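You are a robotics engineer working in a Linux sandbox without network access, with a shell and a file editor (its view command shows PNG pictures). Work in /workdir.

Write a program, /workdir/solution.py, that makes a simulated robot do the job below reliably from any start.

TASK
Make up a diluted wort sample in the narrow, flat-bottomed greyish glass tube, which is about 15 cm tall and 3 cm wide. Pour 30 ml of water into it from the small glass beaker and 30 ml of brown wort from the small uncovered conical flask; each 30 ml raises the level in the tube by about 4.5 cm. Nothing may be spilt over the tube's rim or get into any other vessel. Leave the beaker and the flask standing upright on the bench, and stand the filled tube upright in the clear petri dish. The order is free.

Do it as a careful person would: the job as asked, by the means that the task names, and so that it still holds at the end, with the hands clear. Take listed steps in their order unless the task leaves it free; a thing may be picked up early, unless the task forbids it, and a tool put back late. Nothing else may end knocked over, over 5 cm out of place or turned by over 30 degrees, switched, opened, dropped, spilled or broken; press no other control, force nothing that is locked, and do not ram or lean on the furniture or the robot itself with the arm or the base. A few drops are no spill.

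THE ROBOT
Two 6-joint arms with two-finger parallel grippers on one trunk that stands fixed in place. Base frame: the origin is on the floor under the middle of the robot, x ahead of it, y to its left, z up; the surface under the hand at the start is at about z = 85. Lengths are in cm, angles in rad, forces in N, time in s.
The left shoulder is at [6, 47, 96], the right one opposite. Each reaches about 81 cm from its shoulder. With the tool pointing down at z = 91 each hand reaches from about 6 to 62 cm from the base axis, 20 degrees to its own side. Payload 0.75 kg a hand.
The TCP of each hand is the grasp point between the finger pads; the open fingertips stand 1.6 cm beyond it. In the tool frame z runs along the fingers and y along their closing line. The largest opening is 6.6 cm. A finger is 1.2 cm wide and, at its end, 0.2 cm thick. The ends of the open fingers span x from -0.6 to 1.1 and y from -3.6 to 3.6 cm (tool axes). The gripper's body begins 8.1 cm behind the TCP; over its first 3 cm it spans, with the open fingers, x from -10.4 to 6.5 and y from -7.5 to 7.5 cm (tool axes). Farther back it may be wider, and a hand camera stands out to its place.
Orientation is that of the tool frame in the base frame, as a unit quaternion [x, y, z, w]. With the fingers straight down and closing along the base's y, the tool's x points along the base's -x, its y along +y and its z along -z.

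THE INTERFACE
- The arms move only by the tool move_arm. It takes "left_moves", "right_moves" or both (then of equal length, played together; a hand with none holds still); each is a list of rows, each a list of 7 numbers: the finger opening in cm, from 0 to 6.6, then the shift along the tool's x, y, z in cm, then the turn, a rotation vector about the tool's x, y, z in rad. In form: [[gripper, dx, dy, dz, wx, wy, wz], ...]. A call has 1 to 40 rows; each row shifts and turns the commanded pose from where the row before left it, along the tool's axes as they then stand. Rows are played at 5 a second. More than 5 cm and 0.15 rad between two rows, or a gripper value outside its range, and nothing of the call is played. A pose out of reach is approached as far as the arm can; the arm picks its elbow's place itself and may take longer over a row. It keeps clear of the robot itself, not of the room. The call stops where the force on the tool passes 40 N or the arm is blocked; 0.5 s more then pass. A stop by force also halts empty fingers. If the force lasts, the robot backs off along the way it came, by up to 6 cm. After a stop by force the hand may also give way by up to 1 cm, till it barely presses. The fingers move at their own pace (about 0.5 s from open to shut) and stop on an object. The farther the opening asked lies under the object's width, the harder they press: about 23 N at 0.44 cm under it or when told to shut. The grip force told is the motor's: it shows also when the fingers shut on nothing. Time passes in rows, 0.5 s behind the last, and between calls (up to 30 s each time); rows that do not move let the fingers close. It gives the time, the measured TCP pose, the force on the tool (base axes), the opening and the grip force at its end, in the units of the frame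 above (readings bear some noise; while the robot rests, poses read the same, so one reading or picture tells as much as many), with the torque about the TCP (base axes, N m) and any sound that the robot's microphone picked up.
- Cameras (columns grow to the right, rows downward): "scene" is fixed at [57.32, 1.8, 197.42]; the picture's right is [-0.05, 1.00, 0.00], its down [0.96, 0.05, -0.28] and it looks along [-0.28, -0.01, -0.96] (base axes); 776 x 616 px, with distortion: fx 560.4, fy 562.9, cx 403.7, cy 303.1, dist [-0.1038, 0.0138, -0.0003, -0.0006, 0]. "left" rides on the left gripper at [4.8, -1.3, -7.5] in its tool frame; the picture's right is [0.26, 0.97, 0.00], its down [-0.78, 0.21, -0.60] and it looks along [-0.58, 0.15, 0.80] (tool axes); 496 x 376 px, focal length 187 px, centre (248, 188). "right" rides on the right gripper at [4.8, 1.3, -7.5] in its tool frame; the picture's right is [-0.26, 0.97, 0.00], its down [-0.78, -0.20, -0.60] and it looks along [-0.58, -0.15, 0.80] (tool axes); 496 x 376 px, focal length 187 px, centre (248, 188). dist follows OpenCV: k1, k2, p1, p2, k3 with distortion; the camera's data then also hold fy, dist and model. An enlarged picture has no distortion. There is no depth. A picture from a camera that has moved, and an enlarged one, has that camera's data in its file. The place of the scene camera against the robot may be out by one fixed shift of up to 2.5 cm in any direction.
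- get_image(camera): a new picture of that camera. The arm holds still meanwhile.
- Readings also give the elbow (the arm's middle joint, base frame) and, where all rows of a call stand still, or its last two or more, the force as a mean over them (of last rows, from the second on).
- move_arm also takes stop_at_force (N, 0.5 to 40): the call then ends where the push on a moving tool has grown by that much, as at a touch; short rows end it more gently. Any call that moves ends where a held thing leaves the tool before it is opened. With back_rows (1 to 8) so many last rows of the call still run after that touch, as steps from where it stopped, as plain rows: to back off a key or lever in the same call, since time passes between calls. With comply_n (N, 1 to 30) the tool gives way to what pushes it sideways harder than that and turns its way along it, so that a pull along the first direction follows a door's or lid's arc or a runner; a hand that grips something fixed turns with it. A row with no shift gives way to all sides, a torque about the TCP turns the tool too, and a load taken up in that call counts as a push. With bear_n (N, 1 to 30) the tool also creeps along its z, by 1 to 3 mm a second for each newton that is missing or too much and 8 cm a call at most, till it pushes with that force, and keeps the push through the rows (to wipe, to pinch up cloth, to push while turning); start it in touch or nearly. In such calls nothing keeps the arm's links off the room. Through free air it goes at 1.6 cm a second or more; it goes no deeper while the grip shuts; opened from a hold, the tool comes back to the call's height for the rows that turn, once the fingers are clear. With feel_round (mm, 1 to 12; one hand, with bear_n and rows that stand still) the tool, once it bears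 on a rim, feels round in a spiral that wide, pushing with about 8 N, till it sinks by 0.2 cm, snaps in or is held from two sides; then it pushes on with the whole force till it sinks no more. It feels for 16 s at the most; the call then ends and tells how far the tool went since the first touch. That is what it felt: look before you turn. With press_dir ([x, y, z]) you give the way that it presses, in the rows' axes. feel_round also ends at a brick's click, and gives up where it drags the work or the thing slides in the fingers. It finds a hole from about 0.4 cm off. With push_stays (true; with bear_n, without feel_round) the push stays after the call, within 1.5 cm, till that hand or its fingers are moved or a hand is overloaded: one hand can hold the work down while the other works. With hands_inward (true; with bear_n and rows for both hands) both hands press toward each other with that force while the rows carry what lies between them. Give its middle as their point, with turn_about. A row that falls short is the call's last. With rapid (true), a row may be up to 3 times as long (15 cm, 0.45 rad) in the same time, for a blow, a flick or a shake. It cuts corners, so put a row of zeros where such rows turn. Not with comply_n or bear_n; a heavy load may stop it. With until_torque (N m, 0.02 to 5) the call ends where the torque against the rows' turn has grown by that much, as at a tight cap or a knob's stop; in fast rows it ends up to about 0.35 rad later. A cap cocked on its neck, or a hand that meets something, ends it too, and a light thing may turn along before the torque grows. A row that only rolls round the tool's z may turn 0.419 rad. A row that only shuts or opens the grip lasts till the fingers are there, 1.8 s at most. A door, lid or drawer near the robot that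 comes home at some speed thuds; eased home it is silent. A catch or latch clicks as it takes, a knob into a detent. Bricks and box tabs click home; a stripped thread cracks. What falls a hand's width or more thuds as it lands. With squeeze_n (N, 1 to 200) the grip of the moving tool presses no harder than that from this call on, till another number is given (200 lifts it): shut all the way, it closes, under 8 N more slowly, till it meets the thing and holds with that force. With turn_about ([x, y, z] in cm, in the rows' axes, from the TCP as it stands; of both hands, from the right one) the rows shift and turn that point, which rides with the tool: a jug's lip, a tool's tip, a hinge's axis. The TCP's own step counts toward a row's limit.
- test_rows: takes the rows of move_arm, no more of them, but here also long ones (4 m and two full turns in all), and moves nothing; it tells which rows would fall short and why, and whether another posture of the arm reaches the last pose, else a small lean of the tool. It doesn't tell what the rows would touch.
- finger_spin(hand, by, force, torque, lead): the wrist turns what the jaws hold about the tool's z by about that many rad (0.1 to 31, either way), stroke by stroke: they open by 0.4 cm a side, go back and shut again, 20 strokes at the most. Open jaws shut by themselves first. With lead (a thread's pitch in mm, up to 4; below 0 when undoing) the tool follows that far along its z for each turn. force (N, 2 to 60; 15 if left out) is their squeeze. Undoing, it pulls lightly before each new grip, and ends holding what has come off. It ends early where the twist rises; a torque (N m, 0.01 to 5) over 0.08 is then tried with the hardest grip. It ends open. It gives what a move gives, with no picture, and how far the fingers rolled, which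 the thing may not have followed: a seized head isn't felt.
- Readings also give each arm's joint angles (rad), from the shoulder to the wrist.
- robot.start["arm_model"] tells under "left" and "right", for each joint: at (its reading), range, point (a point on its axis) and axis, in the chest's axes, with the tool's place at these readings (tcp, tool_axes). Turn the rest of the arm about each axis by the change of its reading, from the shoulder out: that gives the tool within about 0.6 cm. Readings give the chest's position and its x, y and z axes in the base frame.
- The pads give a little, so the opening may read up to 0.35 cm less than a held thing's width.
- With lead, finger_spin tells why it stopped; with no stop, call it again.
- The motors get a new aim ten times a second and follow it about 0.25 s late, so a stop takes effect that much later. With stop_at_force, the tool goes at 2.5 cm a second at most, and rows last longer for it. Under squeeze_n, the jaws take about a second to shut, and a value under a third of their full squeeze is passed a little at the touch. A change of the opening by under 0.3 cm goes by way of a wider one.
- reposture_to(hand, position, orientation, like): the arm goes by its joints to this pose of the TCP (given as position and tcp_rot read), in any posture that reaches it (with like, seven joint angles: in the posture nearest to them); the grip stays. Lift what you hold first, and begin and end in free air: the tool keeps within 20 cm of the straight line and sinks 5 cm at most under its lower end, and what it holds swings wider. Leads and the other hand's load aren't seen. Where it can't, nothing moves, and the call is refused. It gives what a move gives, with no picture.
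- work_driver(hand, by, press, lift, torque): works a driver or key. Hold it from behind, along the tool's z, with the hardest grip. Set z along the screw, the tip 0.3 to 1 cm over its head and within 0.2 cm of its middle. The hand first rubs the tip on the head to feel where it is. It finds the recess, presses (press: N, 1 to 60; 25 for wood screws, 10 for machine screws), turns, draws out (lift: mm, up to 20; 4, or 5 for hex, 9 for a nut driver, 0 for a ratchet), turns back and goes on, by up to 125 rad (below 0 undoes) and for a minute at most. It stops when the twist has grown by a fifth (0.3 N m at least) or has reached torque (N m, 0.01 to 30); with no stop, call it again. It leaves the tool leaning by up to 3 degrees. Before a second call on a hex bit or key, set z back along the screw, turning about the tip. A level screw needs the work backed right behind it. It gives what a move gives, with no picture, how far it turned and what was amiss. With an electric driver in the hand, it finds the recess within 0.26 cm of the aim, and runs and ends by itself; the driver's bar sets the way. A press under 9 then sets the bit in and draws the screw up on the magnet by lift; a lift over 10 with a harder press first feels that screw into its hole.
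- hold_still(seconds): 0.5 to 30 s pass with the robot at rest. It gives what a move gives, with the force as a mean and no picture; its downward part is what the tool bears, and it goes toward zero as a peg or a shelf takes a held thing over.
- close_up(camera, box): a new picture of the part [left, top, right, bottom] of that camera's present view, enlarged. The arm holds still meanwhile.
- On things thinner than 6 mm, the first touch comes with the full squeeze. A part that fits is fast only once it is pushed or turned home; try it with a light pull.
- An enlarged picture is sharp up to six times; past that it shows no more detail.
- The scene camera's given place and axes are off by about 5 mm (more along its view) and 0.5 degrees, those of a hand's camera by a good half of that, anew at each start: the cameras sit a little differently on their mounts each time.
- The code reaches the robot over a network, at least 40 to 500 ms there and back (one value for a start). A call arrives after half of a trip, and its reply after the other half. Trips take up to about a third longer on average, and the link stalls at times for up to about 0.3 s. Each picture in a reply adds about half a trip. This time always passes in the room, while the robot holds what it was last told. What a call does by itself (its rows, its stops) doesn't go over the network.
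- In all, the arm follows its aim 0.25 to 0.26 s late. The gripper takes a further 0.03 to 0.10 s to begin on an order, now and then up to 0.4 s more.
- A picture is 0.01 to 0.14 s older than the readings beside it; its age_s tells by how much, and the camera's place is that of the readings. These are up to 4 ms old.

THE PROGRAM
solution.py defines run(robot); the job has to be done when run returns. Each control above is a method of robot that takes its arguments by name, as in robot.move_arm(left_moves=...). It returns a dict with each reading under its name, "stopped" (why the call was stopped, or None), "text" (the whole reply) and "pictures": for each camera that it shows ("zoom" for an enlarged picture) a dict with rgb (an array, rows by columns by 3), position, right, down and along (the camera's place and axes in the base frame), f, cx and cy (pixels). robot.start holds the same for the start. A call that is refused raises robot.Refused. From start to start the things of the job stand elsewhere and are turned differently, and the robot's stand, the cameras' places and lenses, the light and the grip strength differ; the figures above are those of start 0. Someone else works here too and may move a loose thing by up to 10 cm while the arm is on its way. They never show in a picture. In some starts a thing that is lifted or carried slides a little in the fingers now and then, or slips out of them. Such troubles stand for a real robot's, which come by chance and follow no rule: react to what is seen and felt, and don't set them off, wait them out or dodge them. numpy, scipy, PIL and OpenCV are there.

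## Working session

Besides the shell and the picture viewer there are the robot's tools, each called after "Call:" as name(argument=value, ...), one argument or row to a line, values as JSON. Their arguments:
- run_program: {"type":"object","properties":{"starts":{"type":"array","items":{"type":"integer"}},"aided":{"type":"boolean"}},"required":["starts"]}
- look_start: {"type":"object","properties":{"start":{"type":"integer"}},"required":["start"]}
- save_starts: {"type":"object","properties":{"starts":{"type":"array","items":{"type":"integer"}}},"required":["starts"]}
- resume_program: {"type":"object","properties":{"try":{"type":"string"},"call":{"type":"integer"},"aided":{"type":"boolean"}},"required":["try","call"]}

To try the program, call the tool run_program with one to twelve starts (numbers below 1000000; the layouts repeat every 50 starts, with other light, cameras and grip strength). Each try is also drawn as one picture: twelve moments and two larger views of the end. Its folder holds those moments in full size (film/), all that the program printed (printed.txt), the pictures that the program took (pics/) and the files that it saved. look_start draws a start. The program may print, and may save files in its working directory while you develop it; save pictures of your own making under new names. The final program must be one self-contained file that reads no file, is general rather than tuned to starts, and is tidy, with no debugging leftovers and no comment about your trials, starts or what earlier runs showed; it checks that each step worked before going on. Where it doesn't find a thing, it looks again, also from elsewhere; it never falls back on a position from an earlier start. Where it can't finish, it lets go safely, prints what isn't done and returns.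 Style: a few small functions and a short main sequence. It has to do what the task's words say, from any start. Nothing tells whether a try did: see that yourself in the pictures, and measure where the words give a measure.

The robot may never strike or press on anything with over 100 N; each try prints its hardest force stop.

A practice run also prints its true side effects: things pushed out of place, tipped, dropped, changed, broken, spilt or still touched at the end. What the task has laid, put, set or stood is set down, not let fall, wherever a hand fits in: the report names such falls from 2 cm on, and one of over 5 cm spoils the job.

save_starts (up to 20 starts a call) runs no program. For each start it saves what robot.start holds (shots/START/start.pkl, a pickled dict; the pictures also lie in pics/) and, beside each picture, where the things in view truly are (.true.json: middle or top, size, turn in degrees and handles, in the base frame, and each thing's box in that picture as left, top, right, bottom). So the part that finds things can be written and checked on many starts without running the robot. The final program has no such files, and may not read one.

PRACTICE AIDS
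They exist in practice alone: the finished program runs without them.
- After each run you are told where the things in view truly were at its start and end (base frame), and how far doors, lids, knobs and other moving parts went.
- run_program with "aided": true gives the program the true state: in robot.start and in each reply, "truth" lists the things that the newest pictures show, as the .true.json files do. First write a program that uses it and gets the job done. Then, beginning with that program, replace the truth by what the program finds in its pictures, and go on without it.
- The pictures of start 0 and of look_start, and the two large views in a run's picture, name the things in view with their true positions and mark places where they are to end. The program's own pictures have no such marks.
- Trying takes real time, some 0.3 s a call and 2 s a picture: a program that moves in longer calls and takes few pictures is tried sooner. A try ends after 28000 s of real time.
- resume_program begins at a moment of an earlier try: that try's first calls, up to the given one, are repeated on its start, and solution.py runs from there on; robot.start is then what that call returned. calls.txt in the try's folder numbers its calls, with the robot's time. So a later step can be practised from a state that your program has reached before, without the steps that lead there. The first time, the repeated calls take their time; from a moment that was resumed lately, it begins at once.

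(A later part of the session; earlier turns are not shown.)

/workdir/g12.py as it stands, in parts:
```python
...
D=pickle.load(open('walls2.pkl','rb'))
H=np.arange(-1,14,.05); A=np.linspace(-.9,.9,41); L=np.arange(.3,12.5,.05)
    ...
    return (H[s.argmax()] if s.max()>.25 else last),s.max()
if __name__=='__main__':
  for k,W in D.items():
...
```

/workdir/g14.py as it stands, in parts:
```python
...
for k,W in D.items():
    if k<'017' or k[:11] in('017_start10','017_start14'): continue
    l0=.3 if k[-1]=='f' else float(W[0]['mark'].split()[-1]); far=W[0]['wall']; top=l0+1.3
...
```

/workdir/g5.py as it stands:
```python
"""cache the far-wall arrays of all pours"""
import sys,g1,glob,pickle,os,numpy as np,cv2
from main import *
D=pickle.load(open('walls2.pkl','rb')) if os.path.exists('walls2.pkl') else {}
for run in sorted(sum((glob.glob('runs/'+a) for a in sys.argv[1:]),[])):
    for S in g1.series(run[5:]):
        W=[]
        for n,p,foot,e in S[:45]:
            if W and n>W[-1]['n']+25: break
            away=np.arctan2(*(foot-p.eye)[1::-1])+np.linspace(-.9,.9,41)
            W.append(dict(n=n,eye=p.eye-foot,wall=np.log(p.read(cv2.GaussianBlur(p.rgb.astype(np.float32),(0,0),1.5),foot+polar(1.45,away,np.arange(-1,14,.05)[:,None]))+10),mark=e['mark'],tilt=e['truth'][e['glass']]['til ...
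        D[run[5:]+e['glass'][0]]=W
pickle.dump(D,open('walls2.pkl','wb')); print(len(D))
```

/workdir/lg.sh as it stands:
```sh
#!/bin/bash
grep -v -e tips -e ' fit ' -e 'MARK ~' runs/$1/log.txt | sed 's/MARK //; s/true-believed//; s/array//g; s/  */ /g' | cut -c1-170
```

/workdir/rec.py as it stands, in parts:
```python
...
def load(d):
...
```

```bash
cd /workdir && ./lg.sh 019_start56 | head -40; echo; ./lg.sh 019_start59 | head -70; echo; ./lg.sh 019_start17 | grep -B14 -A6 slipped
```

```text
#43 t=143 calib [-1.11 -1.96 -0.78] [-0.07 -0.14 -0.38 -1.13 0. 0.11 0.95 -1.26 -5.31 -0.73 -0.52 0.28 0.15 1.14 0.56] 0.087
#48 t=143 survey [('flask', ([-0.12, -0.46])), ('beaker', ([-0.29, -0.31])), ('dish', ([-0.57, -0.74])), ('tube', ([-0.24, -0.55]))]
#48 t=143 station tube [ 46.6 -10.62 85. ] 1.08 [-0.44]
#48 t=143 plan tube right -1 [ 0.61 2.64 0.6 15.33 16.87] -0.02 [0.97 1.11 0.97 1.28 2.27 1.57]
#55 t=167 hover tube w=6.60 tilt 0.4 true 0 [ 0.31 0.59 -4.7 ] lag [-0.07 -0. -0.3 ]
#58 t=171 before grip tube w=6.60 tilt 0.3 true 0 [0.42 0.61 0.07] lag [-0.17 -0.04 -0.07]
#60 t=174 gripped tube w=3.03 tilt 0.3 true 1 [0.07 0.68 0.21] lag [ 0.09 -0.12 -0.21]
#61 t=177 lifted tube w=2.89 tilt 0.2 true 1 [ 0.17 0.89 -2.96] lag [ 0.09 -0.02 -0.17]
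#68 t=188 held tube w=2.89 tilt 0.8 true 0 [ 0.03 0.69 -2.7 ] lag [0.03 0.17 0.7 ]
#69 t=191 down tube w=2.89 tilt 3.0 true 1 [-0.02 0.46 -2.51] lag [0.03 0.41 3.01]
#72 t=196 released tube w=6.60 tilt 2.5 true 0 [0.3 1.52 2.64] lag [-0.27 -0.42 -2.15]
#80 t=205 survey [('flask', ([-0.1 , -0.48])), ('beaker', ([-0.29, -0.31])), ('dish', ([-0.57, -0.74])), ('tube', ([-0.32, -0.49]))]
#80 t=205 plan flask right -1 [ 0.24 1.65 0.39 17. 15.84] -0.05 [1.06 1.24 1.06 0.82 1.19 2.03 1.19 1.81]
#80 t=205 plan flask right -1 [ 0.28 1.7 0.25 16.98 17. ] -0.01 [0.99 1.14 0.99 0.95 1.86 1.91 1.86 1.8 ]
#81 t=224 watch [-0.35 25.45 27.78 0.88] -0.46 [0.99 1.55 1.89 1.66 3.16]
#84 t=228 hover flask w=6.60 tilt 0.3 true 0 [ 0.1 0.39 -5.14] lag [-0.02 0.06 0.14]
#90 t=235 before grip flask w=6.60 tilt 0.2 true 0 [-0.06 0.55 0.04] lag [ 0.15 -0.06 -0.04]
#92 t=238 gripped flask w=3.43 tilt 0.1 true 0 [ 0.13 0.46 -0.04] lag [-0.02 0.02 0.04]
#93 t=242 lifted flask w=3.43 tilt 0.5 true 0 [ 0.1 0.42 -0.1 ] lag [-0.07 -0.03 -0.18]
#103 t=258 held flask w=3.43 tilt 71.2 true 60 [ 1.41 1.46 -1.1 ] lag [-0.2 -0.03 -0.13]
#103 t=258 heldfit [-0.27 -0.01 -0.14] [-16.79 -0.75] 0.15 0.25
#104 t=262 measured flask w=3.43 tilt 70.9 true 58 [ 0.22 1.06 -1.48] lag [-0.1 0.06 -0.01]
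#105 t=262 level 0.30 flask w=3.43 tilt 70.9 true 58 [ 0.22 1.06 -1.48] lag [-0.1 0.06 -0.01]
#107 t=264 level 0.30 flask w=3.43 tilt 78.3 true 64 [ 0.43 1.09 -1.58] lag [-0.01 0.04 0.14]
#109 t=266 level 0.30 flask w=3.43 tilt 79.1 true 65 [ 0.43 0.98 -1.7 ] lag [-0.02 0.06 0.08]
#111 t=268 level 0.30 flask w=3.43 tilt 79.7 true 65 [ 0.5 1.05 -1.67] lag [-0.01 0.08 0.07]
#113 t=270 level 0.30 flask w=3.43 tilt 80.2 true 66 [ 0.47 1.06 -1.66] lag [-0.09 0.06 0.1 ]
#115 t=271 level 0.30 flask w=3.43 tilt 80.4 true 66 [ 0.5 1.05 -1.67] lag [-0.11 0.06 0.09]
#117 t=273 level 0.30 flask w=3.43 tilt 81.0 true 66 [ 0.51 0.93 -1.78] lag [-0.12 0.08 0.12]
#119 t=275 level 0.30 flask w=3.43 tilt 81.2 true 66 [ 0.52 1.05 -1.75] lag [-0.11 0.07 -0.05]
#121 t=276 level 0.30 flask w=3.43 tilt 81.9 true 67 [ 0.52 1.02 -1.7 ] lag [-0.11 -0.01 -0.06]
#123 t=278 level 0.30 flask w=3.43 tilt 81.9 true 67 [ 0.51 1.08 -1.76] lag [-0.11 0.02 -0.03]
#125 t=280 level 0.30 flask w=3.43 tilt 82.5 true 67 [ 0.61 1.01 -1.8 ] lag [-0.12 0.08 0.05]
#127 t=281 level 0.30 flask w=3.43 tilt 83.0 true 68 [ 0.6 1.04 -1.74] lag [-0.21 0.04 0.03]
#129 t=283 level 0.30 flask w=3.43 tilt 83.1 true 68 [ 0.61 1.01 -1.76] lag [-0.21 0.06 0.02]
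#131 t=285 level 0.30 flask w=3.43 tilt 83.9 true 69 [ 0.6 0.98 -1.8 ] lag [-0.08 -0.01 -0.02]
#133 t=286 level 0.30 flask w=3.43 tilt 84.0 true 69 [ 0.56 0.98 -1.81] lag [-0.15 0.09 -0.04]
#135 t=288 level 0.30 flask w=3.43 tilt 84.5 true 69 [ 0.58 1.06 -1.82] lag [-0.09 0.09 0.12]
#137 t=290 level 0.30 flask w=3.43 tilt 85.1 true 70 [ 0.63 0.97 -1.81] lag [-0.19 -0.01 -0.07]
#139 t=291 level 0.30 flask w=3.43 tilt 85.0 true 70 [ 0.61 0.94 -1.82] lag [-0.18 0.01 -0.06]

#49 t=166 calib [ 0.82 0.21 -1.64] [ 0.03 -0.72 -0.34 0.93 -1.15 0.68 -2.32 -0.81 -0.47 -1.73 -0.09 -0.15 4.61 0.51 1.62] 0.105
#54 t=166 survey [('flask', ([0.08, 0.5 ])), ('beaker', ([0.12, 0.54])), ('dish', ([0.02, 0.67])), ('tube', ([0.06, 0.47]))]
#54 t=166 station tube [ 35.12 -19.21 85. ] 0.85 [-1.02]
#54 t=166 plan tube right -1 [ 0.56 2.64 0.1 8.33 17. ] -0.05 [0.98 1.02 0.98 1.02 1.6 1.82]
#61 t=190 hover tube w=6.59 tilt 0.3 true 0 [-0.01 -0.4 -4.88] lag [-0.03 -0.05 -0.12]
#68 t=196 before grip tube w=6.59 tilt 0.2 true 0 [-0.05 -0.54 -0.14] lag [0. 0.05 0.14]
#70 t=200 gripped tube w=2.85 tilt 0.4 true 0 [-0.22 -0.4 0.22] lag [ 0.14 -0.06 -0.22]
#71 t=202 lifted tube w=2.85 tilt 0.9 true 1 [-0.14 -0.39 0.2 ] lag [ 0.12 0.09 -1.13]
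#75 t=210 held tube w=2.85 tilt 0.1 true 0 [-0.21 -0.61 0.02] lag [-0.01 0.02 -0.02]
#76 t=213 down tube w=2.85 tilt 0.5 true 0 [-0.16 -0.59 0.04] lag [0.11 0.07 0.46]
#79 t=217 released tube w=6.55 tilt 0.3 true 0 [-0.1 -0.44 0.34] lag [0.07 0.04 0.16]
#87 t=225 survey [('flask', ([0.08, 0.5 ])), ('beaker', ([0.12, 0.54])), ('dish', ([0.02, 0.67])), ('tube', ([0.16, 0.61]))]
#87 t=225 plan flask left -1 [ 0.17 1.87 -1.61 16.98 4.89] -0.85 [1.53 1.1 0.81 0.8 0.81 1.8 0.57 1.63]
#87 t=225 plan flask left 1 [ 0.21 -0.37 -2.21 8. 4.07] -0.6 [2.65 1.11 0.75 0.85 0.74 0.84 0.51 0.84]
#89 t=245 watch [ 1. 21.02 30.06 1. ] -0.0 [2.23 2.19 1.83 3.03 4.3 ]
#90 t=247 hover flask w=6.59 tilt 0.7 true 0 [-0.13 -0.67 -5.07] lag [0.01 0.12 0.07]
#93 t=250 before grip flask w=6.59 tilt 0.2 true 0 [-0.17 -0.59 -0.11] lag [0.08 0.1 0.11]
#95 t=252 gripped flask w=3.26 tilt 0.5 true 1 [-0.41 -0.42 0.19] lag [ 0.13 0.08 -0.19]
#96 t=254 lifted flask w=3.26 tilt 1.3 true 1 [-0.33 -0.37 0.23] lag [-0.05 0.12 -0.83]
#107 t=274 move_arm TEXT ['stopped in row 1 (left hand): the force on the tool passed its limit at 40 N (the readings are from after the stop); the commanded pose is now 
#111 t=282 move_arm TEXT ['stopped in row 4 (left hand): the force on the tool passed its limit at 40 N (the readings are from after the stop); the commanded pose is now 
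#111 t=282 MISHAP stopped in row 4 (left hand): the force on the tool passed its limit at 40 N (the readings are from after the stop); the commanded pose is now the measu
#124 t=309 survey [('flask', ([ 23.42, -37.23])), ('beaker', ([11.21, -9.42])), ('dish', ([0.01, 0.66])), ('tube', ([0.16, 0.61]))]
#124 t=309 plan flask right 1 [ 0.3 -0.67 0.9 17. 16.87] -0.02 [2.27 1.04 1.21 1.34 2.64 2.61 2.32 2.16]
#124 t=309 plan flask right 1 [ 0.33 -0.69 0.92 17. 17. ] -0.02 [2.29 1.09 1.4 1.35 2.64 2.54 2.18 2.1 ]
#125 t=320 watch [ 1.31 24. 27.58 0.91] -0.26 [0.98 2.66 1.93 2.93 3.74]
#126 t=322 hover flask w=6.55 tilt 0.4 true 76 [-23.35 37.29 20.32] lag [-0.08 0.08 0.08]
#129 t=325 before grip flask w=6.55 tilt 0.3 true 76 [-23.5 37.41 25.48] lag [ 0.06 0.01 -0.08]
#131 t=328 gripped flask w=0.00 tilt 0.6 true 76 [-23.42 37.67 25.82] lag [ 0.02 -0.19 -0.42]
#134 t=338 MISHAP the grip on the flask missed
#146 t=354 survey [('flask', ([ 23.43, -37.24])), ('beaker', ([11.23, -9.38])), ('dish', ([0.02, 0.67])), ('tube', ([0.15, 0.61]))]
#146 t=354 plan flask right 1 [ 0.3 -0.65 0.87 16.98 17. ] -0.02 [2.25 0.99 1.21 1.33 2.64 2.62 2.32 2.15]
#146 t=354 plan flask right 1 [ 0.25 -0.65 0.88 17. 17. ] -0.02 [2.25 1.01 1.02 1.33 2.63 2.62 2.5 2.23]
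#147 t=365 watch [ 1.35 24.11 28.18 0.94] -0.26 [0.99 2.55 1.86 3.04 3.79]
#148 t=368 hover flask w=6.59 tilt 0.2 true 76 [-23.35 37.34 20.66] lag [-0.1 0.01 -0.16]
#151 t=371 before grip flask w=6.59 tilt 0.4 true 76 [-23.55 37.35 25.51] lag [ 0.1 0.01 -0.01]
#153 t=373 gripped flask w=0.00 tilt 0.3 true 76 [-23.46 37.36 25.91] lag [ 0.04 0. -0.31]
#156 t=383 MISHAP the grip on the flask missed
#185 t=417 survey [('flask', ([ 23.42, -37.33])), ('beaker', ([17.63, -6.48])), ('dish', ([-16.94, 14.75])), ('tube', ([0.16, 0.61]))]
#185 t=417 plan flask right 1 [ 0.27 -0.69 0.9 16.99 16.58] -0.02 [2.29 1.11 1.13 1.37 2.64 3.32 2.52 2.2 ]
#185 t=417 plan flask right 1 [ 0.22 -0.78 0.94 16.67 16.74] -0.03 [2.38 1.33 1.09 1.44 2.63 3.42 2.66 2.28]
#186 t=430 watch [ 1.38 24.66 27.67 0.93] -0.29 [1. 2.59 1.83 2.88 6.18]
#187 t=432 hover flask w=6.59 tilt 0.2 true 76 [-23.48 37.32 20.49] lag [-0.05 0.1 0.01]
#190 t=434 before grip flask w=6.59 tilt 0.2 true 76 [-23.49 37.35 25.51] lag [-0.02 0.11 -0.01]
#192 t=437 gripped flask w=0.00 tilt 0.2 true 76 [-23.57 37.4 25.55] lag [ 0.03 0.03 -0.05]
#195 t=448 MISHAP the grip on the flask missed
#195 t=448 END cpu 61 {'beaker': ([36.6, -8.6, 89.8], 0), 'tube': ([35.1, -19.6, 92.5], 0), 'flask': ([12.2, 29.9, 117.6], 76), 'dish': ([54.4, -15.8, 85.7], 0)}

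#146 t=191 level 4.05 flask w=3.42 tilt 92.2 true 86 [ 0.31 0.22 -0.69] lag [-0.01 0.14 -0.08]
#148 t=192 level 4.40 flask w=3.42 tilt 92.2 true 86 [ 0.3 0.14 -0.71] lag [ 0. 0.12 -0.06]
#152 t=200 level 5.10 flask w=3.42 tilt 71.3 true 65 [ 0.16 -0.02 -0.66] lag [ 0.04 -0.03 0.74]
#152 t=200 final level 5.10 flask w=3.42 tilt 71.3 true 65 [ 0.16 -0.02 -0.66] lag [ 0.04 -0.03 0.74]
#159 t=218 held flask w=3.39 tilt 0.3 true 5 [ 0.03 0.2 -0.54] lag [-0.05 0.02 -0.06]
#160 t=220 down flask w=3.39 tilt 1.6 true 3 [-0.19 0.41 -0.51] lag [ 0.15 -0.3 1.2 ]
#163 t=224 released flask w=6.59 tilt 0.3 true 0 [ 0.33 -0.08 0.25] lag [-0.05 -0.24 0.25]
#171 t=236 survey [('flask', ([ 0.01, -0.12])), ('beaker', ([ 0.08, -0.2 ])), ('dish', ([ 0.1 , -0.06])), ('tube', ([ 0.03, -0.23]))]
#171 t=236 plan beaker left 1 [ 1.53 3.14 -0.27 6.8 11.51] -0.09 [1.02 1.76 1.02 1.33 1.82 1.03 1.73 1.03]
#171 t=236 plan beaker left 1 [ 1.55 3.14 -0.28 6.33 17. ] -0.06 [1.01 1.79 1.01 1.49 1.86 1.06 1.77 1.06]
#172 t=256 watch [ 1.16 27.19 29.41 1.03] -0.27 [2.54 0.97 1.05 4.75 5.22]
#175 t=259 hover beaker w=6.59 tilt 0.1 true 0 [-0.05 0.28 -4.91] lag [-0.04 -0.08 -0.03]
#178 t=263 before grip beaker w=6.59 tilt 0.1 true 0 [-0.18 0.11 -0.06] lag [0.09 0.1 0.11]
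#180 t=266 gripped beaker w=0.38 tilt 0.2 true 0 [-0.21 0.36 0.01] lag [0.11 0.06 0.05]
#184 t=278 MISHAP the beaker slipped from the fingers
#189 t=278 survey [('flask', ([-0. , -0.14])), ('beaker', ([ 0.1, -0.2])), ('dish', ([ 0.1 , -0.06])), ('tube', ([ 0.03, -0.24]))]
#189 t=278 plan beaker left 1 [ 1.07 2.79 1.46 4. 16.8 ] -0.76 [0.82 0.74 0.82 0.47 2.46 1.03 2.02 1.03]
#189 t=278 station beaker [37.73 7.63 85. ] 0.91 [0.29]
#189 t=278 plan beaker left -1 [ 1.39 0.39 0.08 10.92 15.03] -0.08 [0.99 1.63 0.99 2.12 1.96 1.59]
#193 t=301 hover beaker w=6.56 tilt 0.1 true 0 [-0.09 0.3 -4.94] lag [-0.01 -0.08 -0. ]
#198 t=306 before grip beaker w=6.56 tilt 0.3 true 0 [-0.05 0.22 0.11] lag [-0.04 -0. -0.04]
```

```bash
cd /workdir && grep -E "^#(9[6-9]|10[0-9]|11[0-9]) " runs/019_start59/log.txt | cut -c1-420; python3 - <<'E'
import rec,numpy as np
E=rec.load('runs/019_start59')
for e in E:
    if 95<=e['n']<=116 and 'read' in e:
        r=e['read']; print(e['n'],e['call'],[ (k,len(v)) for k,v in e['kw'].items() if 'moves' in k],r['left_position'],r['left_contact_force'],r['left_grip_width'],r['left_joint angles'],r['left_elbow'],r['right_contact_force'])
E
ls runs/019_start59/film runs/019_start59
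```

```text
#96 t=254 MARK ~ flask w=3.26 tilt 1.3 true 1 true-believed [-0.33 -0.37  0.23] lag [-0.05  0.12 -0.83]
#96 t=254 MARK lifted flask w=3.26 tilt 1.3 true 1 true-believed [-0.33 -0.37  0.23] lag [-0.05  0.12 -0.83]
#98 t=263 MARK ~ flask w=3.26 tilt 53.1 true 52 true-believed [-0.85 -0.08 -0.17] lag [ 0.01  0.05 -1.12]
#102 t=268 fit tube [ 34.83 -20.02  84.89] 0.57
#103 t=271 MARK ~ flask w=3.26 tilt 71.3 true 70 true-believed [-1.04 -0.13 -0.35] lag [-0.06  0.04 -1.18]
#107 t=274 move_arm TEXT ['stopped in row 1 (left hand): the force on the tool passed its limit at 40 N (the readings are from after the stop); the commanded pose is now the measured one'] stopped in row 1 (left hand): the force on the tool passed its limit at 40 N (the readings are from after the stop); the commanded pose is now the measured one
#109 t=279 MARK ~ flask w=3.26 tilt 71.6 true 70 true-believed [-1.03 -0.17 -0.31] lag [ 0.01  0.08 -0.84]
#110 t=281 MARK ~ flask w=3.26 tilt 53.5 true 52 true-believed [-0.82 -0.12 -0.17] lag [-0.07 -0.07 -0.85]
#111 t=282 move_arm TEXT ['stopped in row 4 (left hand): the force on the tool passed its limit at 40 N (the readings are from after the stop); the commanded pose is now the measured one'] stopped in row 4 (left hand): the force on the tool passed its limit at 40 N (the readings are from after the stop); the commanded pose is now the measured one
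#111 t=282 MISHAP stopped in row 4 (left hand): the force on the tool passed its limit at 40 N (the readings are from after the stop); the commanded pose is now the measured one
#115 t=293 fit flask [35.72 -7.63 85.  ] 0.6
#116 t=293 fit dish [ 54.41 -15.14  85.  ] 0.71
#117 t=293 fit tube [ 35.26 -18.99  85.  ] 0.61
95 move_arm [('left_moves', 3)] [47.1, 20.27, 97.1] [1.4, -1.1, 3.7] 3.26 [0.99, 0.565, 0.0, 1.642, -1.431, 1.489, 2.18] [17.61, 29.4, 118.1] [0.1, -0.5, -0.8]
96 move_arm [('left_moves', 7)] [46.89, 20.39, 104.53] [1.9, 1.6, -11.0] 3.26 [0.991, 0.44, 0.0, 1.566, -1.396, 1.531, 1.967] [15.89, 31.81, 120.6] [0.5, -0.7, -1.1]
97 move_arm [('left_moves', 40)] [40.47, -15.7, 103.01] [-18.2, 29.4, -10.0] 3.26 [1.035, 0.794, 0.0, 0.71, 0.18, 0.707, -1.204] [19.0, 25.0, 112.81] [-0.1, -0.4, -0.4]
98 move_arm [('left_moves', 1)] [40.45, -15.74, 102.96] [-17.5, 27.5, -10.5] 3.26 [1.035, 0.796, 0.0, 0.709, 0.182, 0.707, -1.206] [19.09, 25.0, 112.71] [-0.2, -0.7, 0.1]
99 move_arm [('right_moves', 17)] [40.46, -15.8, 102.95] [-17.7, 29.3, -10.1] 3.26 [1.037, 0.801, 0.0, 0.7, 0.182, 0.712, -1.206] [19.1, 24.91, 112.6] [0.1, 0.7, 7.1]
100 move_arm [('right_moves', 1)] [40.47, -15.81, 102.95] [-16.8, 27.7, -9.4] 3.26 [1.037, 0.801, 0.0, 0.698, 0.182, 0.712, -1.206] [19.1, 24.91, 112.6] [-1.0, 1.6, -4.2]
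101 get_image [] [40.47, -15.81, 102.95] [-16.8, 27.7, -9.4] 3.26 [1.037, 0.801, 0.0, 0.698, 0.182, 0.712, -1.206] [19.1, 24.91, 112.6] [-1.0, 1.6, -4.2]
102 close_up [] [40.47, -15.81, 102.95] [-16.8, 27.7, -9.4] 3.26 [1.037, 0.801, 0.0, 0.698, 0.182, 0.712, -1.206] [19.1, 24.91, 112.6] [-1.0, 1.6, -4.2]
103 move_arm [('left_moves', 7)] [37.25, -17.68, 101.27] [-13.2, 32.3, -8.2] 3.26 [1.168, 0.827, 0.0, 0.7, -0.264, 0.712, -1.047] [16.19, 23.0, 111.9] [-1.1, 1.2, -3.6]
104 move_arm [('left_moves', 1)] [37.29, -17.77, 101.64] [-3.8, 11.2, -7.4] 3.26 [1.169, 0.827, 0.0, 0.691, -0.267, 0.71, -1.047] [16.19, 23.0, 111.9] [-0.4, 0.9, -3.0]
105 move_arm [('left_moves', 1)] [37.25, -17.84, 101.86] [-2.4, 1.8, -9.0] 3.26 [1.169, 0.827, 0.0, 0.688, -0.264, 0.71, -1.059] [16.19, 23.0, 111.9] [-0.8, 1.8, -3.1]
106 move_arm [('left_moves', 1)] [37.28, -17.89, 101.9] [15.3, -36.6, 2.2] 3.26 [1.169, 0.827, 0.0, 0.691, -0.267, 0.7, -1.051] [16.19, 23.0, 111.9] [0.2, 1.3, -1.4]
107 move_arm [('left_moves', 1)] [37.23, -17.84, 101.92] [4.6, -10.4, 3.7] 3.26 [1.168, 0.82, 0.0, 0.702, -0.264, 0.695, -1.042] [16.19, 23.08, 112.1] [3.7, 0.0, 2.9]
108 move_arm [('right_moves', 17)] [37.23, -17.84, 101.78] [2.7, -5.4, 2.8] 3.26 [1.168, 0.822, 0.0, 0.705, -0.264, 0.693, -1.04] [16.19, 23.08, 112.1] [-1.8, -10.1, -12.6]
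109 move_arm [('left_moves', 2)] [37.32, -17.65, 101.61] [-0.3, -0.1, -3.3] 3.26 [1.168, 0.822, 0.0, 0.705, -0.274, 0.703, -1.044] [16.19, 23.08, 112.1] [0.5, -7.4, -7.9]
110 move_arm [('left_moves', 7)] [40.38, -15.86, 103.23] [-2.5, 1.4, -11.9] 3.26 [1.037, 0.799, 0.0, 0.696, 0.183, 0.716, -1.218] [19.09, 24.89, 112.71] [-1.7, -6.2, -6.7]
111 move_arm [('left_moves', 40)] [40.4, -15.5, 103.07] [-16.3, 26.5, -9.4] 3.26 [1.035, 0.78, 0.0, 0.735, 0.183, 0.696, -1.201] [18.9, 25.2, 113.1] [0.7, -2.4, -3.6]
112 move_arm [('left_moves', 40)] [14.86, 24.74, 120.91] [2.2, -0.8, 2.9] 3.26 [1.223, -0.396, 0.0, 1.463, -0.04, 1.885, -0.082] [3.9, 52.69, 125.99] [0.8, -1.3, -1.6]
113 move_arm [('left_moves', 7)] [14.56, 25.41, 118.09] [0.1, -1.6, 2.3] 3.26 [1.236, -0.344, 0.0, 1.51, -0.054, 1.969, -0.003] [4.51, 51.2, 126.3] [0.4, -0.4, -1.3]
114 get_image [] [14.56, 25.41, 118.09] [0.1, -1.6, 2.3] 3.26 [1.236, -0.344, 0.0, 1.51, -0.054, 1.969, -0.003] [4.51, 51.2, 126.3] [0.4, -0.4, -1.3]
115 close_up [] [14.56, 25.41, 118.09] [0.1, -1.6, 2.3] 3.26 [1.236, -0.344, 0.0, 1.51, -0.054, 1.969, -0.003] [4.51, 51.2, 126.3] [0.4, -0.4, -1.3]
116 close_up [] [14.56, 25.41, 118.09] [0.1, -1.6, 2.3] 3.26 [1.236, -0.344, 0.0, 1.51, -0.054, 1.969, -0.003] [4.51, 51.2, 126.3] [0.4, -0.4, -1.3]
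runs/019_start59:
calib.pkl
calls.txt
film
film.png
log.txt
main_used.py
pics
printed.txt
rec.pkl
solution.py

runs/019_start59/film:
00_0s.png
01_22s.png
02_58s.png
03_78s.png
04_111s.png
05_156s.png
06_190s.png
07_244s.png
08_293s.png
09_323s.png
10_384s.png
11_448s.png
```

```bash
cd /workdir && cat > f1.py <<'E'
import rec,numpy as np,glob,pickle
R=[]
for d in sorted(glob.glob('runs/0*')):
    try: E=rec.load(d)
    except Exception as x: continue
    for e in E:
        if 'read' in e and e['call']=='move_arm':
            for a in('left','right'):
                if a+'_moves' in e['kw']:
                    r=e['read']; R.append((d[5:],e['n'],a,r[a+'_joint angles'],r[a+'_contact_force'],r[a+'_grip_width'],r[a+'_position'],r[a+'_wrist_torque']))
pickle.dump(R,open('forces.pkl','wb'))
q=np.array([r[3] for r in R]); f=np.linalg.norm([r[4] for r in R],axis=1)
for lo in np.arange(.4,1.5,.05):
    m=(q[:,3]>=lo)&(q[:,3]<lo+.05)
    if m.any(): i=np.nonzero(m)[0][f[m].argmax()]; print('%.2f'%lo,m.sum(),len({R[j][0] for j in np.nonzero(m)[0]}),np.percentile(f[m],[50,90,100]).round(1),R[i][:3],R[i][4])
E
python3 f1.py
```

```text
0.40 2 2 [20.1 26.5 28.2] ('012_start21', 33, 'left') [-13.2, 16.5, -18.6]
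0.45 2 2 [14.  20.1 21.6] ('016_start24', 260, 'right') [-11.6, -16.4, -7.9]
0.50 3 2 [30.7 32.2 32.6] ('017_start30', 231, 'left') [-20.0, 22.1, -13.3]
0.55 6 4 [17.9 31.8 32.7] ('019_start10', 43, 'right') [-24.6, -18.2, -11.4]
0.60 19 6 [24.8 38.9 39.9] ('017_start14', 14, 'left') [29.1, -26.8, 5.4]
0.65 34 9 [21.6 34.3 39.7] ('019_start59', 106, 'left') [15.3, -36.6, 2.2]
0.70 81 21 [18.5 31.  36. ] ('019_start59', 97, 'left') [-18.2, 29.4, -10.0]
0.75 284 35 [22.3 30.3 34.4] ('019_start10', 134, 'left') [26.9, -19.3, 9.2]
0.80 191 33 [21.3 30.2 36.3] ('017_start13', 48, 'left') [13.2, -33.3, -5.6]
0.85 204 34 [22.2 30.  34.6] ('017_start32', 53, 'left') [7.1, -33.5, -5.0]
0.90 195 31 [16.1 28.7 33.8] ('019_start28', 101, 'left') [15.6, -29.9, -1.8]
0.95 125 23 [11.4 27.6 30.9] ('016_start8', 225, 'right') [13.7, 27.6, 2.9]
1.00 216 24 [11.  26.2 31. ] ('017_start13', 106, 'left') [11.7, -28.5, -3.2]
1.05 100 26 [16.5 24.5 29. ] ('015_start24', 78, 'left') [18.6, -22.0, 3.7]
1.10 164 23 [13.2 23.4 29. ] ('016_start30', 209, 'left') [-26.3, 12.1, -1.7]
1.15 213 22 [12.9 22.4 28.1] ('016_start30', 220, 'left') [17.1, -18.5, 12.5]
1.20 205 26 [13.7 22.7 26.6] ('016_start24', 15, 'left') [16.5, -20.8, 1.8]
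1.25 217 31 [10.5 21.5 27.6] ('015_start24', 180, 'left') [6.2, -25.8, -7.5]
1.30 172 31 [12.  19.8 23.7] ('013_start0', 208, 'left') [9.6, -21.1, -4.9]
1.35 321 29 [11.  21.6 24.1] ('016_start8', 36, 'right') [14.7, 16.0, 10.4]
1.40 323 33 [10.7 20.3 25.1] ('016_start8', 182, 'left') [6.2, -23.3, -6.9]
1.45 277 30 [ 8.7 17.7 33.8] ('019_start56', 69, 'right') [4.3, 0.4, 33.5]
```

```bash
cd /workdir && python3 g5.py '019_start10' '019_start2' '019_start28' '019_start17' && cat > g15.py <<'E'
import numpy as np,cv2,sys,pickle
from g12 import D,H,A
def nearw(a,eye):
    t=2.9*np.cos(A)/(np.hypot(*eye[:2])+1.2); rows=((H[:,None]-t*eye[2])/(1-t)-H[0])/.05
    return a[np.clip(rows,0,None).astype(int),np.arange(41)]
def score(far,near):
    out=[]
    for w in (far,near):
        f=np.stack([w.mean(2)/.08,(w[...,0]-w[...,2])/.04],-1)
        st=cv2.filter2D(f,-1,np.repeat([1,-1],6)[:,None]/6)
        st=cv2.blur(st,(7,1))
        out.append(np.percentile(np.tanh(np.linalg.norm(st,axis=-1)),30,axis=1))
    return np.sqrt(out[0]*out[1]),out
if __name__=='__main__':
  cols=[]
  for k,W in D.items():
    if k[-1]!=sys.argv[1] or k<'013': continue
    l0=.3 if k[-1]=='f' else (float(W[0]['mark'].split()[-1]) if k>'017' else 5.); far=W[0]['wall']; top=l0+1.3
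    dry=np.where(H[:,None,None]>top,far,np.median(far[abs(H-top-.6)<.6],0))
    S=np.array([score(w['wall']-dry,nearw(w['wall']-dry,w['eye']))[0] for w in W[-22:]]).T
    im=cv2.applyColorMap(np.clip(S*255,0,255).astype(np.uint8),cv2.COLORMAP_VIRIDIS)
    for j,i in enumerate((S*((H<12.5)&(H>l0-1))[:,None]).argmax(0)): im[i,j]=(0,0,255)
    im=np.repeat(im[::-1],9,1); im=np.pad(im,((0,14),(0,22*9+4-im.shape[1]),(0,0))); cv2.putText(im,k,(0,311),0,.4,(255,255,255),1); cols.append(im)
  while len(cols)%8: cols.append(cols[0]*0)
  cv2.imwrite('m.png',np.vstack([np.hstack(cols[i:i+8]) for i in range(0,len(cols),8)]))
E
python3 g15.py b
```

```text
52
numpy/_core/fromnumeric.py:3860: RuntimeWarning: Mean of empty slice.
  return _methods._mean(a, axis=axis, dtype=dtype,
numpy/_core/_methods.py:136: RuntimeWarning: invalid value encountered in divide
  ret = um.true_divide(
/workdir/g15.py:21: RuntimeWarning: invalid value encountered in cast
  im=cv2.applyColorMap(np.clip(S*255,0,255).astype(np.uint8),cv2.COLORMAP_VIRIDIS)
```

View /workdir/m.png

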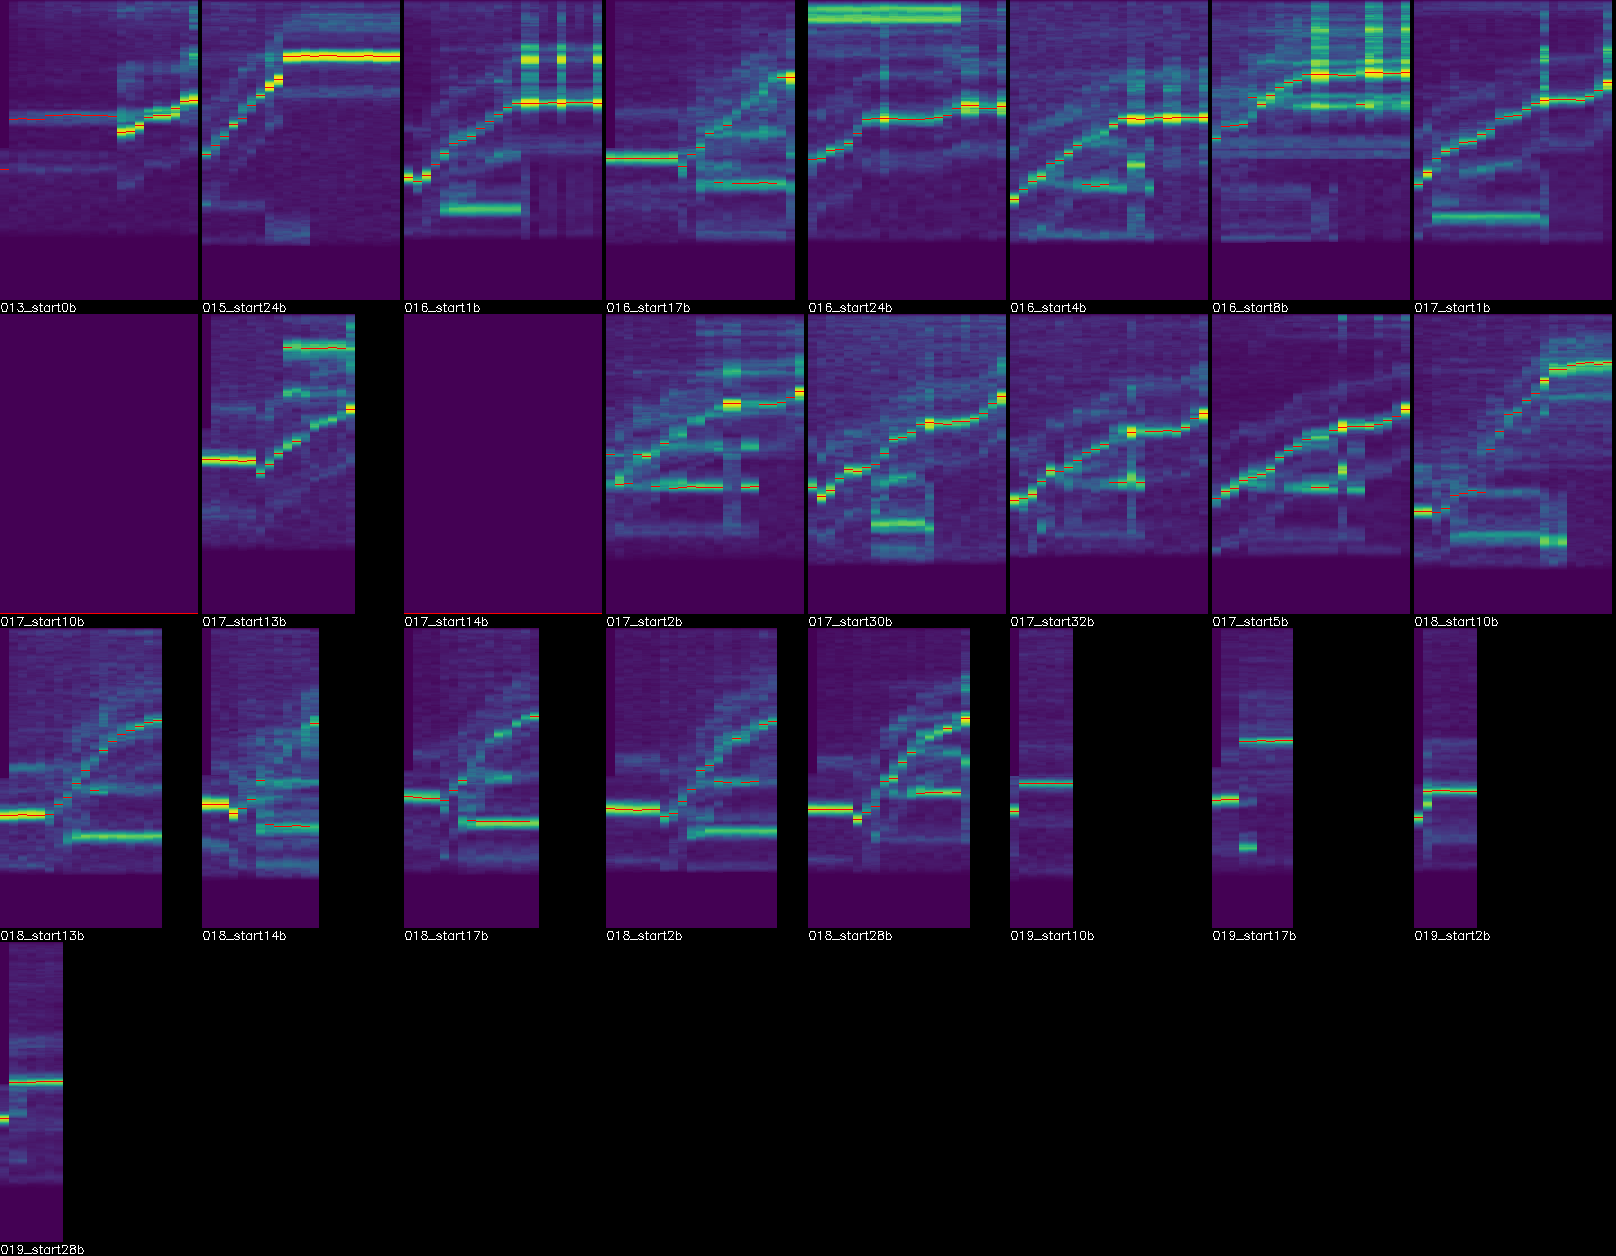

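```bash
cd /workdir && cat > g16.py <<'E'
import numpy as np,cv2,sys,pickle
from g12 import D,H,A
from g15 import nearw
def score(change,near):
    def step(w):
        f=np.stack([w.mean(2)/.08,(w[...,0]-w[...,2])/.04],-1)
        return cv2.filter2D(f,-1,np.outer(np.repeat([1,-1],6),np.ones(7))/42)   # below minus above
    f,n=step(change),step(near)
    fs=np.percentile(np.tanh(np.linalg.norm(f,axis=-1)),30,axis=1)
    ns=np.percentile(np.tanh(abs(n[...,0])+n[...,1]),30,axis=1)
    return np.sqrt(fs*np.maximum(ns,0))
if __name__=='__main__':
  cols=[]
  for k,W in D.items():
    if k[-1]!=sys.argv[1] or k<'015' or k[:11] in('017_start10','017_start14'): continue
    l0=.3 if k[-1]=='f' else (float(W[0]['mark'].split()[-1]) if k>'017' else 5.); far=W[0]['wall']; top=l0+1.3
    dry=np.where(H[:,None,None]>top,far,np.median(far[abs(H-top-.6)<.6],0))
    S=np.array([score(w['wall']-dry,nearw(w['wall'],w['eye'])) for w in W[-22:]]).T
    im=cv2.applyColorMap(np.clip(S*255,0,255).astype(np.uint8),cv2.COLORMAP_VIRIDIS)
    for j,i in enumerate((S*((H<12.5)&(H>l0-1))[:,None]).argmax(0)): im[i,j]=(0,0,255)
    im=np.repeat(im[::-1],9,1); im=np.pad(im,((0,14),(0,22*9+4-im.shape[1]),(0,0))); cv2.putText(im,k,(0,311),0,.4,(255,255,255),1); cols.append(im)
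  while len(cols)%8: cols.append(cols[0]*0)
  cv2.imwrite('m.png',np.vstack([np.hstack(cols[i:i+8]) for i in range(0,len(cols),8)]))
E
python3 g16.py b
```

```text
(no output)
```

View /workdir/m.png

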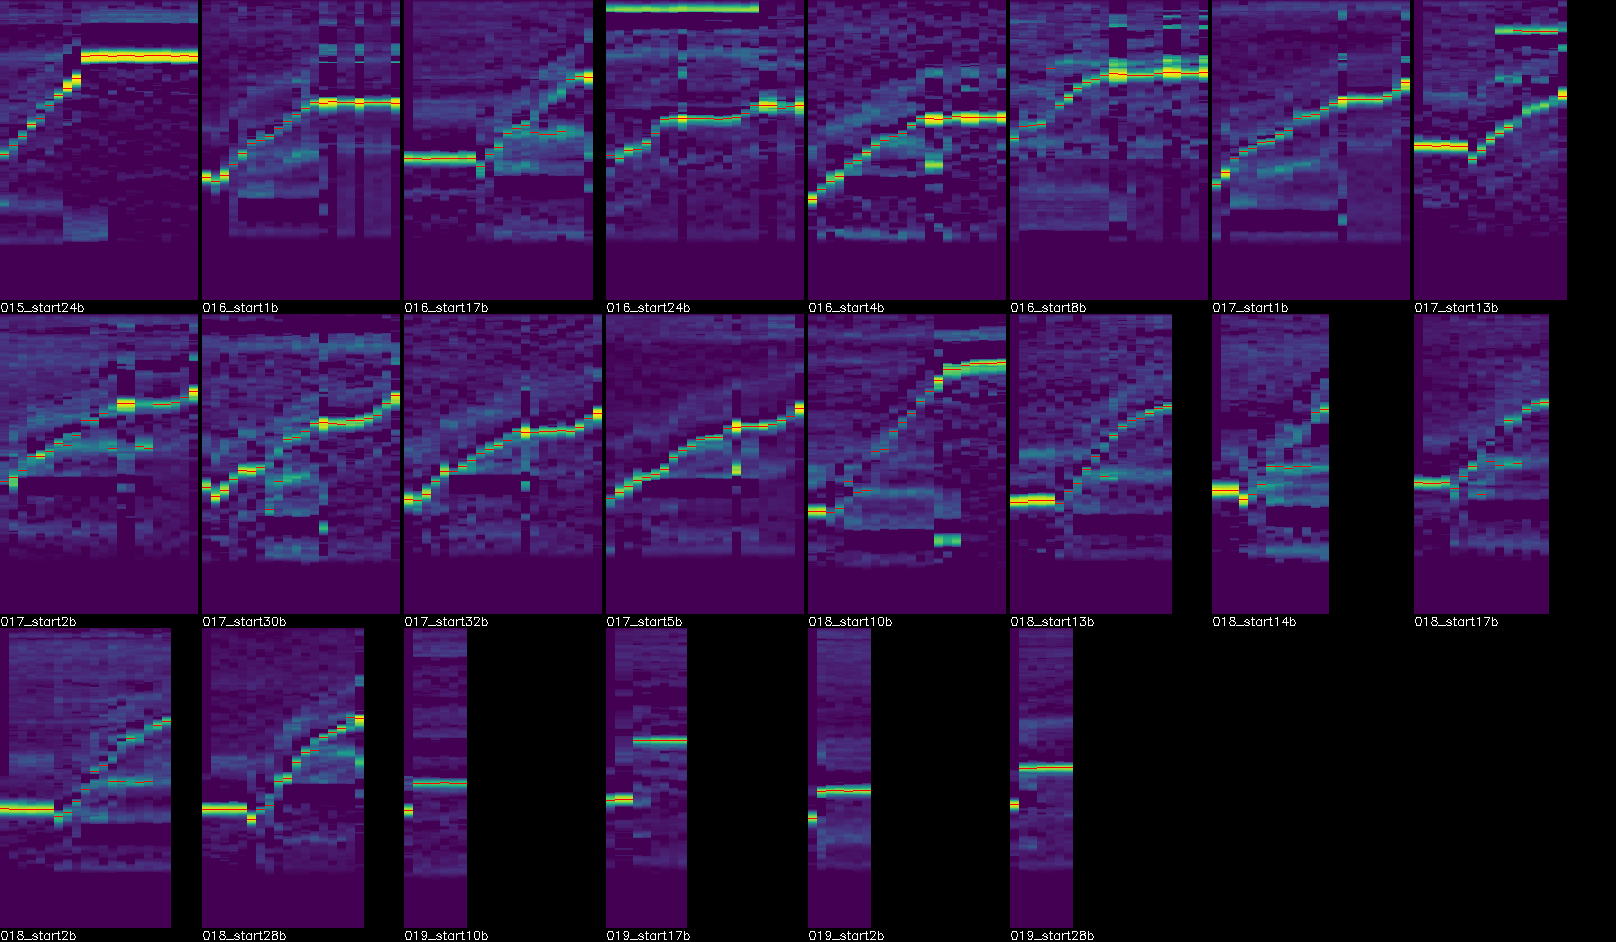

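```bash
cd /workdir && cat > g17.py <<'E'
import numpy as np
from g12 import D,H,A
from g15 import nearw
from g16 import score
for k,W in D.items():
    if k[-1]!='b' or k<'015' or k[:11] in('017_start10','017_start14'): continue
    l0=(float(W[0]['mark'].split()[-1]) if k>'017' else 5.); far=W[0]['wall']; top=l0+1.3
    dry=np.where(H[:,None,None]>top,far,np.median(far[abs(H-top-.6)<.6],0)); o=[]
    for w in (W[0],W[-2],W[-1]):
        for d in (dry,0):
            s=score(w['wall']-d,nearw(w['wall'],w['eye']))*(H>l0-1)*(H<12); i=s.argmax(); s2=(s*(abs(H-H[i])>.5)).max()
            o.append('%5.2f %.2f/%.2f'%(H[i],s[i],s2))
        o.append('|')
    print(k.ljust(13),*o)
E
python3 g17.py; grep -n -i "fall\|throw" main_v5.py
```

```text
015_start24b   4.50 0.96/0.10  4.50 0.96/0.24 | 11.20 0.99/0.15 11.20 0.99/0.15 | 11.15 0.99/0.17 11.20 0.99/0.17 |
016_start1b    5.10 0.96/0.11  5.10 0.96/0.18 |  8.85 0.84/0.23  8.85 0.84/0.24 |  8.80 0.98/0.63  8.85 0.98/0.63 |
016_start17b   6.05 0.87/0.17  6.00 0.86/0.38 | 10.15 0.78/0.47 10.15 0.80/0.26 | 10.10 0.99/0.58 10.20 0.97/0.38 |
016_start24b   4.70 0.94/0.16  4.70 0.94/0.20 |  8.65 0.63/0.26  8.65 0.71/0.25 |  8.70 0.97/0.34  8.70 0.97/0.35 |
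016_start4b    4.20 0.94/0.19  4.20 0.94/0.31 |  8.10 0.84/0.20  8.10 0.83/0.18 |  8.10 0.98/0.41  8.15 0.98/0.38 |
016_start8b    6.45 0.84/0.07  6.70 0.96/0.47 | 10.30 0.87/0.36 10.35 0.78/0.21 | 10.35 0.99/0.77 10.35 0.99/0.74 |
017_start1b    5.10 0.96/0.08  5.10 0.96/0.19 |  9.45 0.74/0.23  9.45 0.74/0.23 |  9.85 0.99/0.49  9.80 0.99/0.49 |
017_start13b   6.70 0.97/0.12  6.70 0.97/0.26 |  9.00 0.55/0.27  9.00 0.80/0.27 |  9.15 0.98/0.61  9.30 0.98/0.36 |
017_start2b    5.30 0.91/0.45  5.30 0.91/0.50 |  9.80 0.55/0.18  9.80 0.39/0.20 | 10.10 0.98/0.50 10.05 0.98/0.47 |
017_start30b   5.40 0.89/0.12  5.40 0.89/0.29 |  9.50 0.71/0.28  9.50 0.69/0.45 |  9.90 0.96/0.47  9.95 0.95/0.55 |
017_start32b   4.65 0.94/0.20  4.65 0.94/0.26 |  8.75 0.60/0.24  8.75 0.58/0.22 |  9.00 0.99/0.37  9.00 0.98/0.34 |
017_start5b    4.45 0.95/0.11  4.45 0.95/0.19 |  8.85 0.42/0.16  8.85 0.42/0.20 |  9.25 0.99/0.20  9.25 0.99/0.23 |
018_start10b   4.10 0.95/0.38  4.10 0.95/0.38 | 11.50 0.92/0.27 11.50 0.93/0.28 | 11.55 0.90/0.36 11.55 0.93/0.37 |
018_start13b   4.55 0.96/0.18  4.55 0.96/0.42 |  9.25 0.71/0.29  9.25 0.72/0.29 |  9.35 0.80/0.40  9.35 0.81/0.29 |
018_start14b   5.15 0.99/0.14  5.15 0.99/0.34 |  9.05 0.60/0.55  9.00 0.59/0.41 |  9.20 0.82/0.52  9.20 0.84/0.41 |
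018_start17b   5.55 0.84/0.14  5.55 0.84/0.25 |  9.50 0.65/0.27  9.50 0.68/0.27 |  9.55 0.82/0.26  9.55 0.83/0.24 |
018_start2b    4.95 0.93/0.16  4.95 0.93/0.47 |  9.10 0.75/0.29  9.15 0.63/0.31 |  9.30 0.73/0.33  9.35 0.69/0.27 |
018_start28b   4.90 0.93/0.07  4.90 0.93/0.22 |  9.50 0.60/0.56  9.50 0.62/0.53 |  9.45 0.99/0.71  9.45 0.99/0.67 |
019_start10b   4.85 0.92/0.28  4.85 0.92/0.63 |  6.20 0.72/0.13  6.20 0.64/0.21 |  6.20 0.71/0.14  6.15 0.67/0.21 |
019_start17b   5.35 0.78/0.13  5.35 0.78/0.36 |  8.35 0.81/0.14  8.35 0.82/0.13 |  8.35 0.80/0.16  8.35 0.81/0.14 |
019_start2b    4.45 0.87/0.11  4.45 0.87/0.26 |  5.85 0.85/0.23  5.80 0.83/0.23 |  5.85 0.85/0.19  5.80 0.83/0.22 |
019_start28b   5.15 0.95/0.10  5.15 0.95/0.25 |  7.00 0.88/0.22  6.95 0.89/0.17 |  7.00 0.88/0.22  7.00 0.89/0.22 |
25:SHORTFALL = 0.45                # a pour that is short by more than this is topped up
28:THROW = 0.5                     # how far a stream moves on between lip and mouth
61:    fall: float = 0             # height of the lip over the tube's mouth while pouring
495:                           reach=70, lip=1.85, onset=radians(84.5), fall=1.6, gain=86)
498:                            reach=54, lip=4.25, onset=radians(69), fall=1.1, gain=32)
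673:            for back, rise, tilt in ((4, lift + 1, 0.63 * glass.onset), (THROW, glass.fall + 1.5, glass.onset - 0.23),
674:                                     (THROW, glass.fall, glass.onset + 0.21))]
985:    if lab.level > target - SHORTFALL:
1004:            if lab.level > target - SHORTFALL:
```

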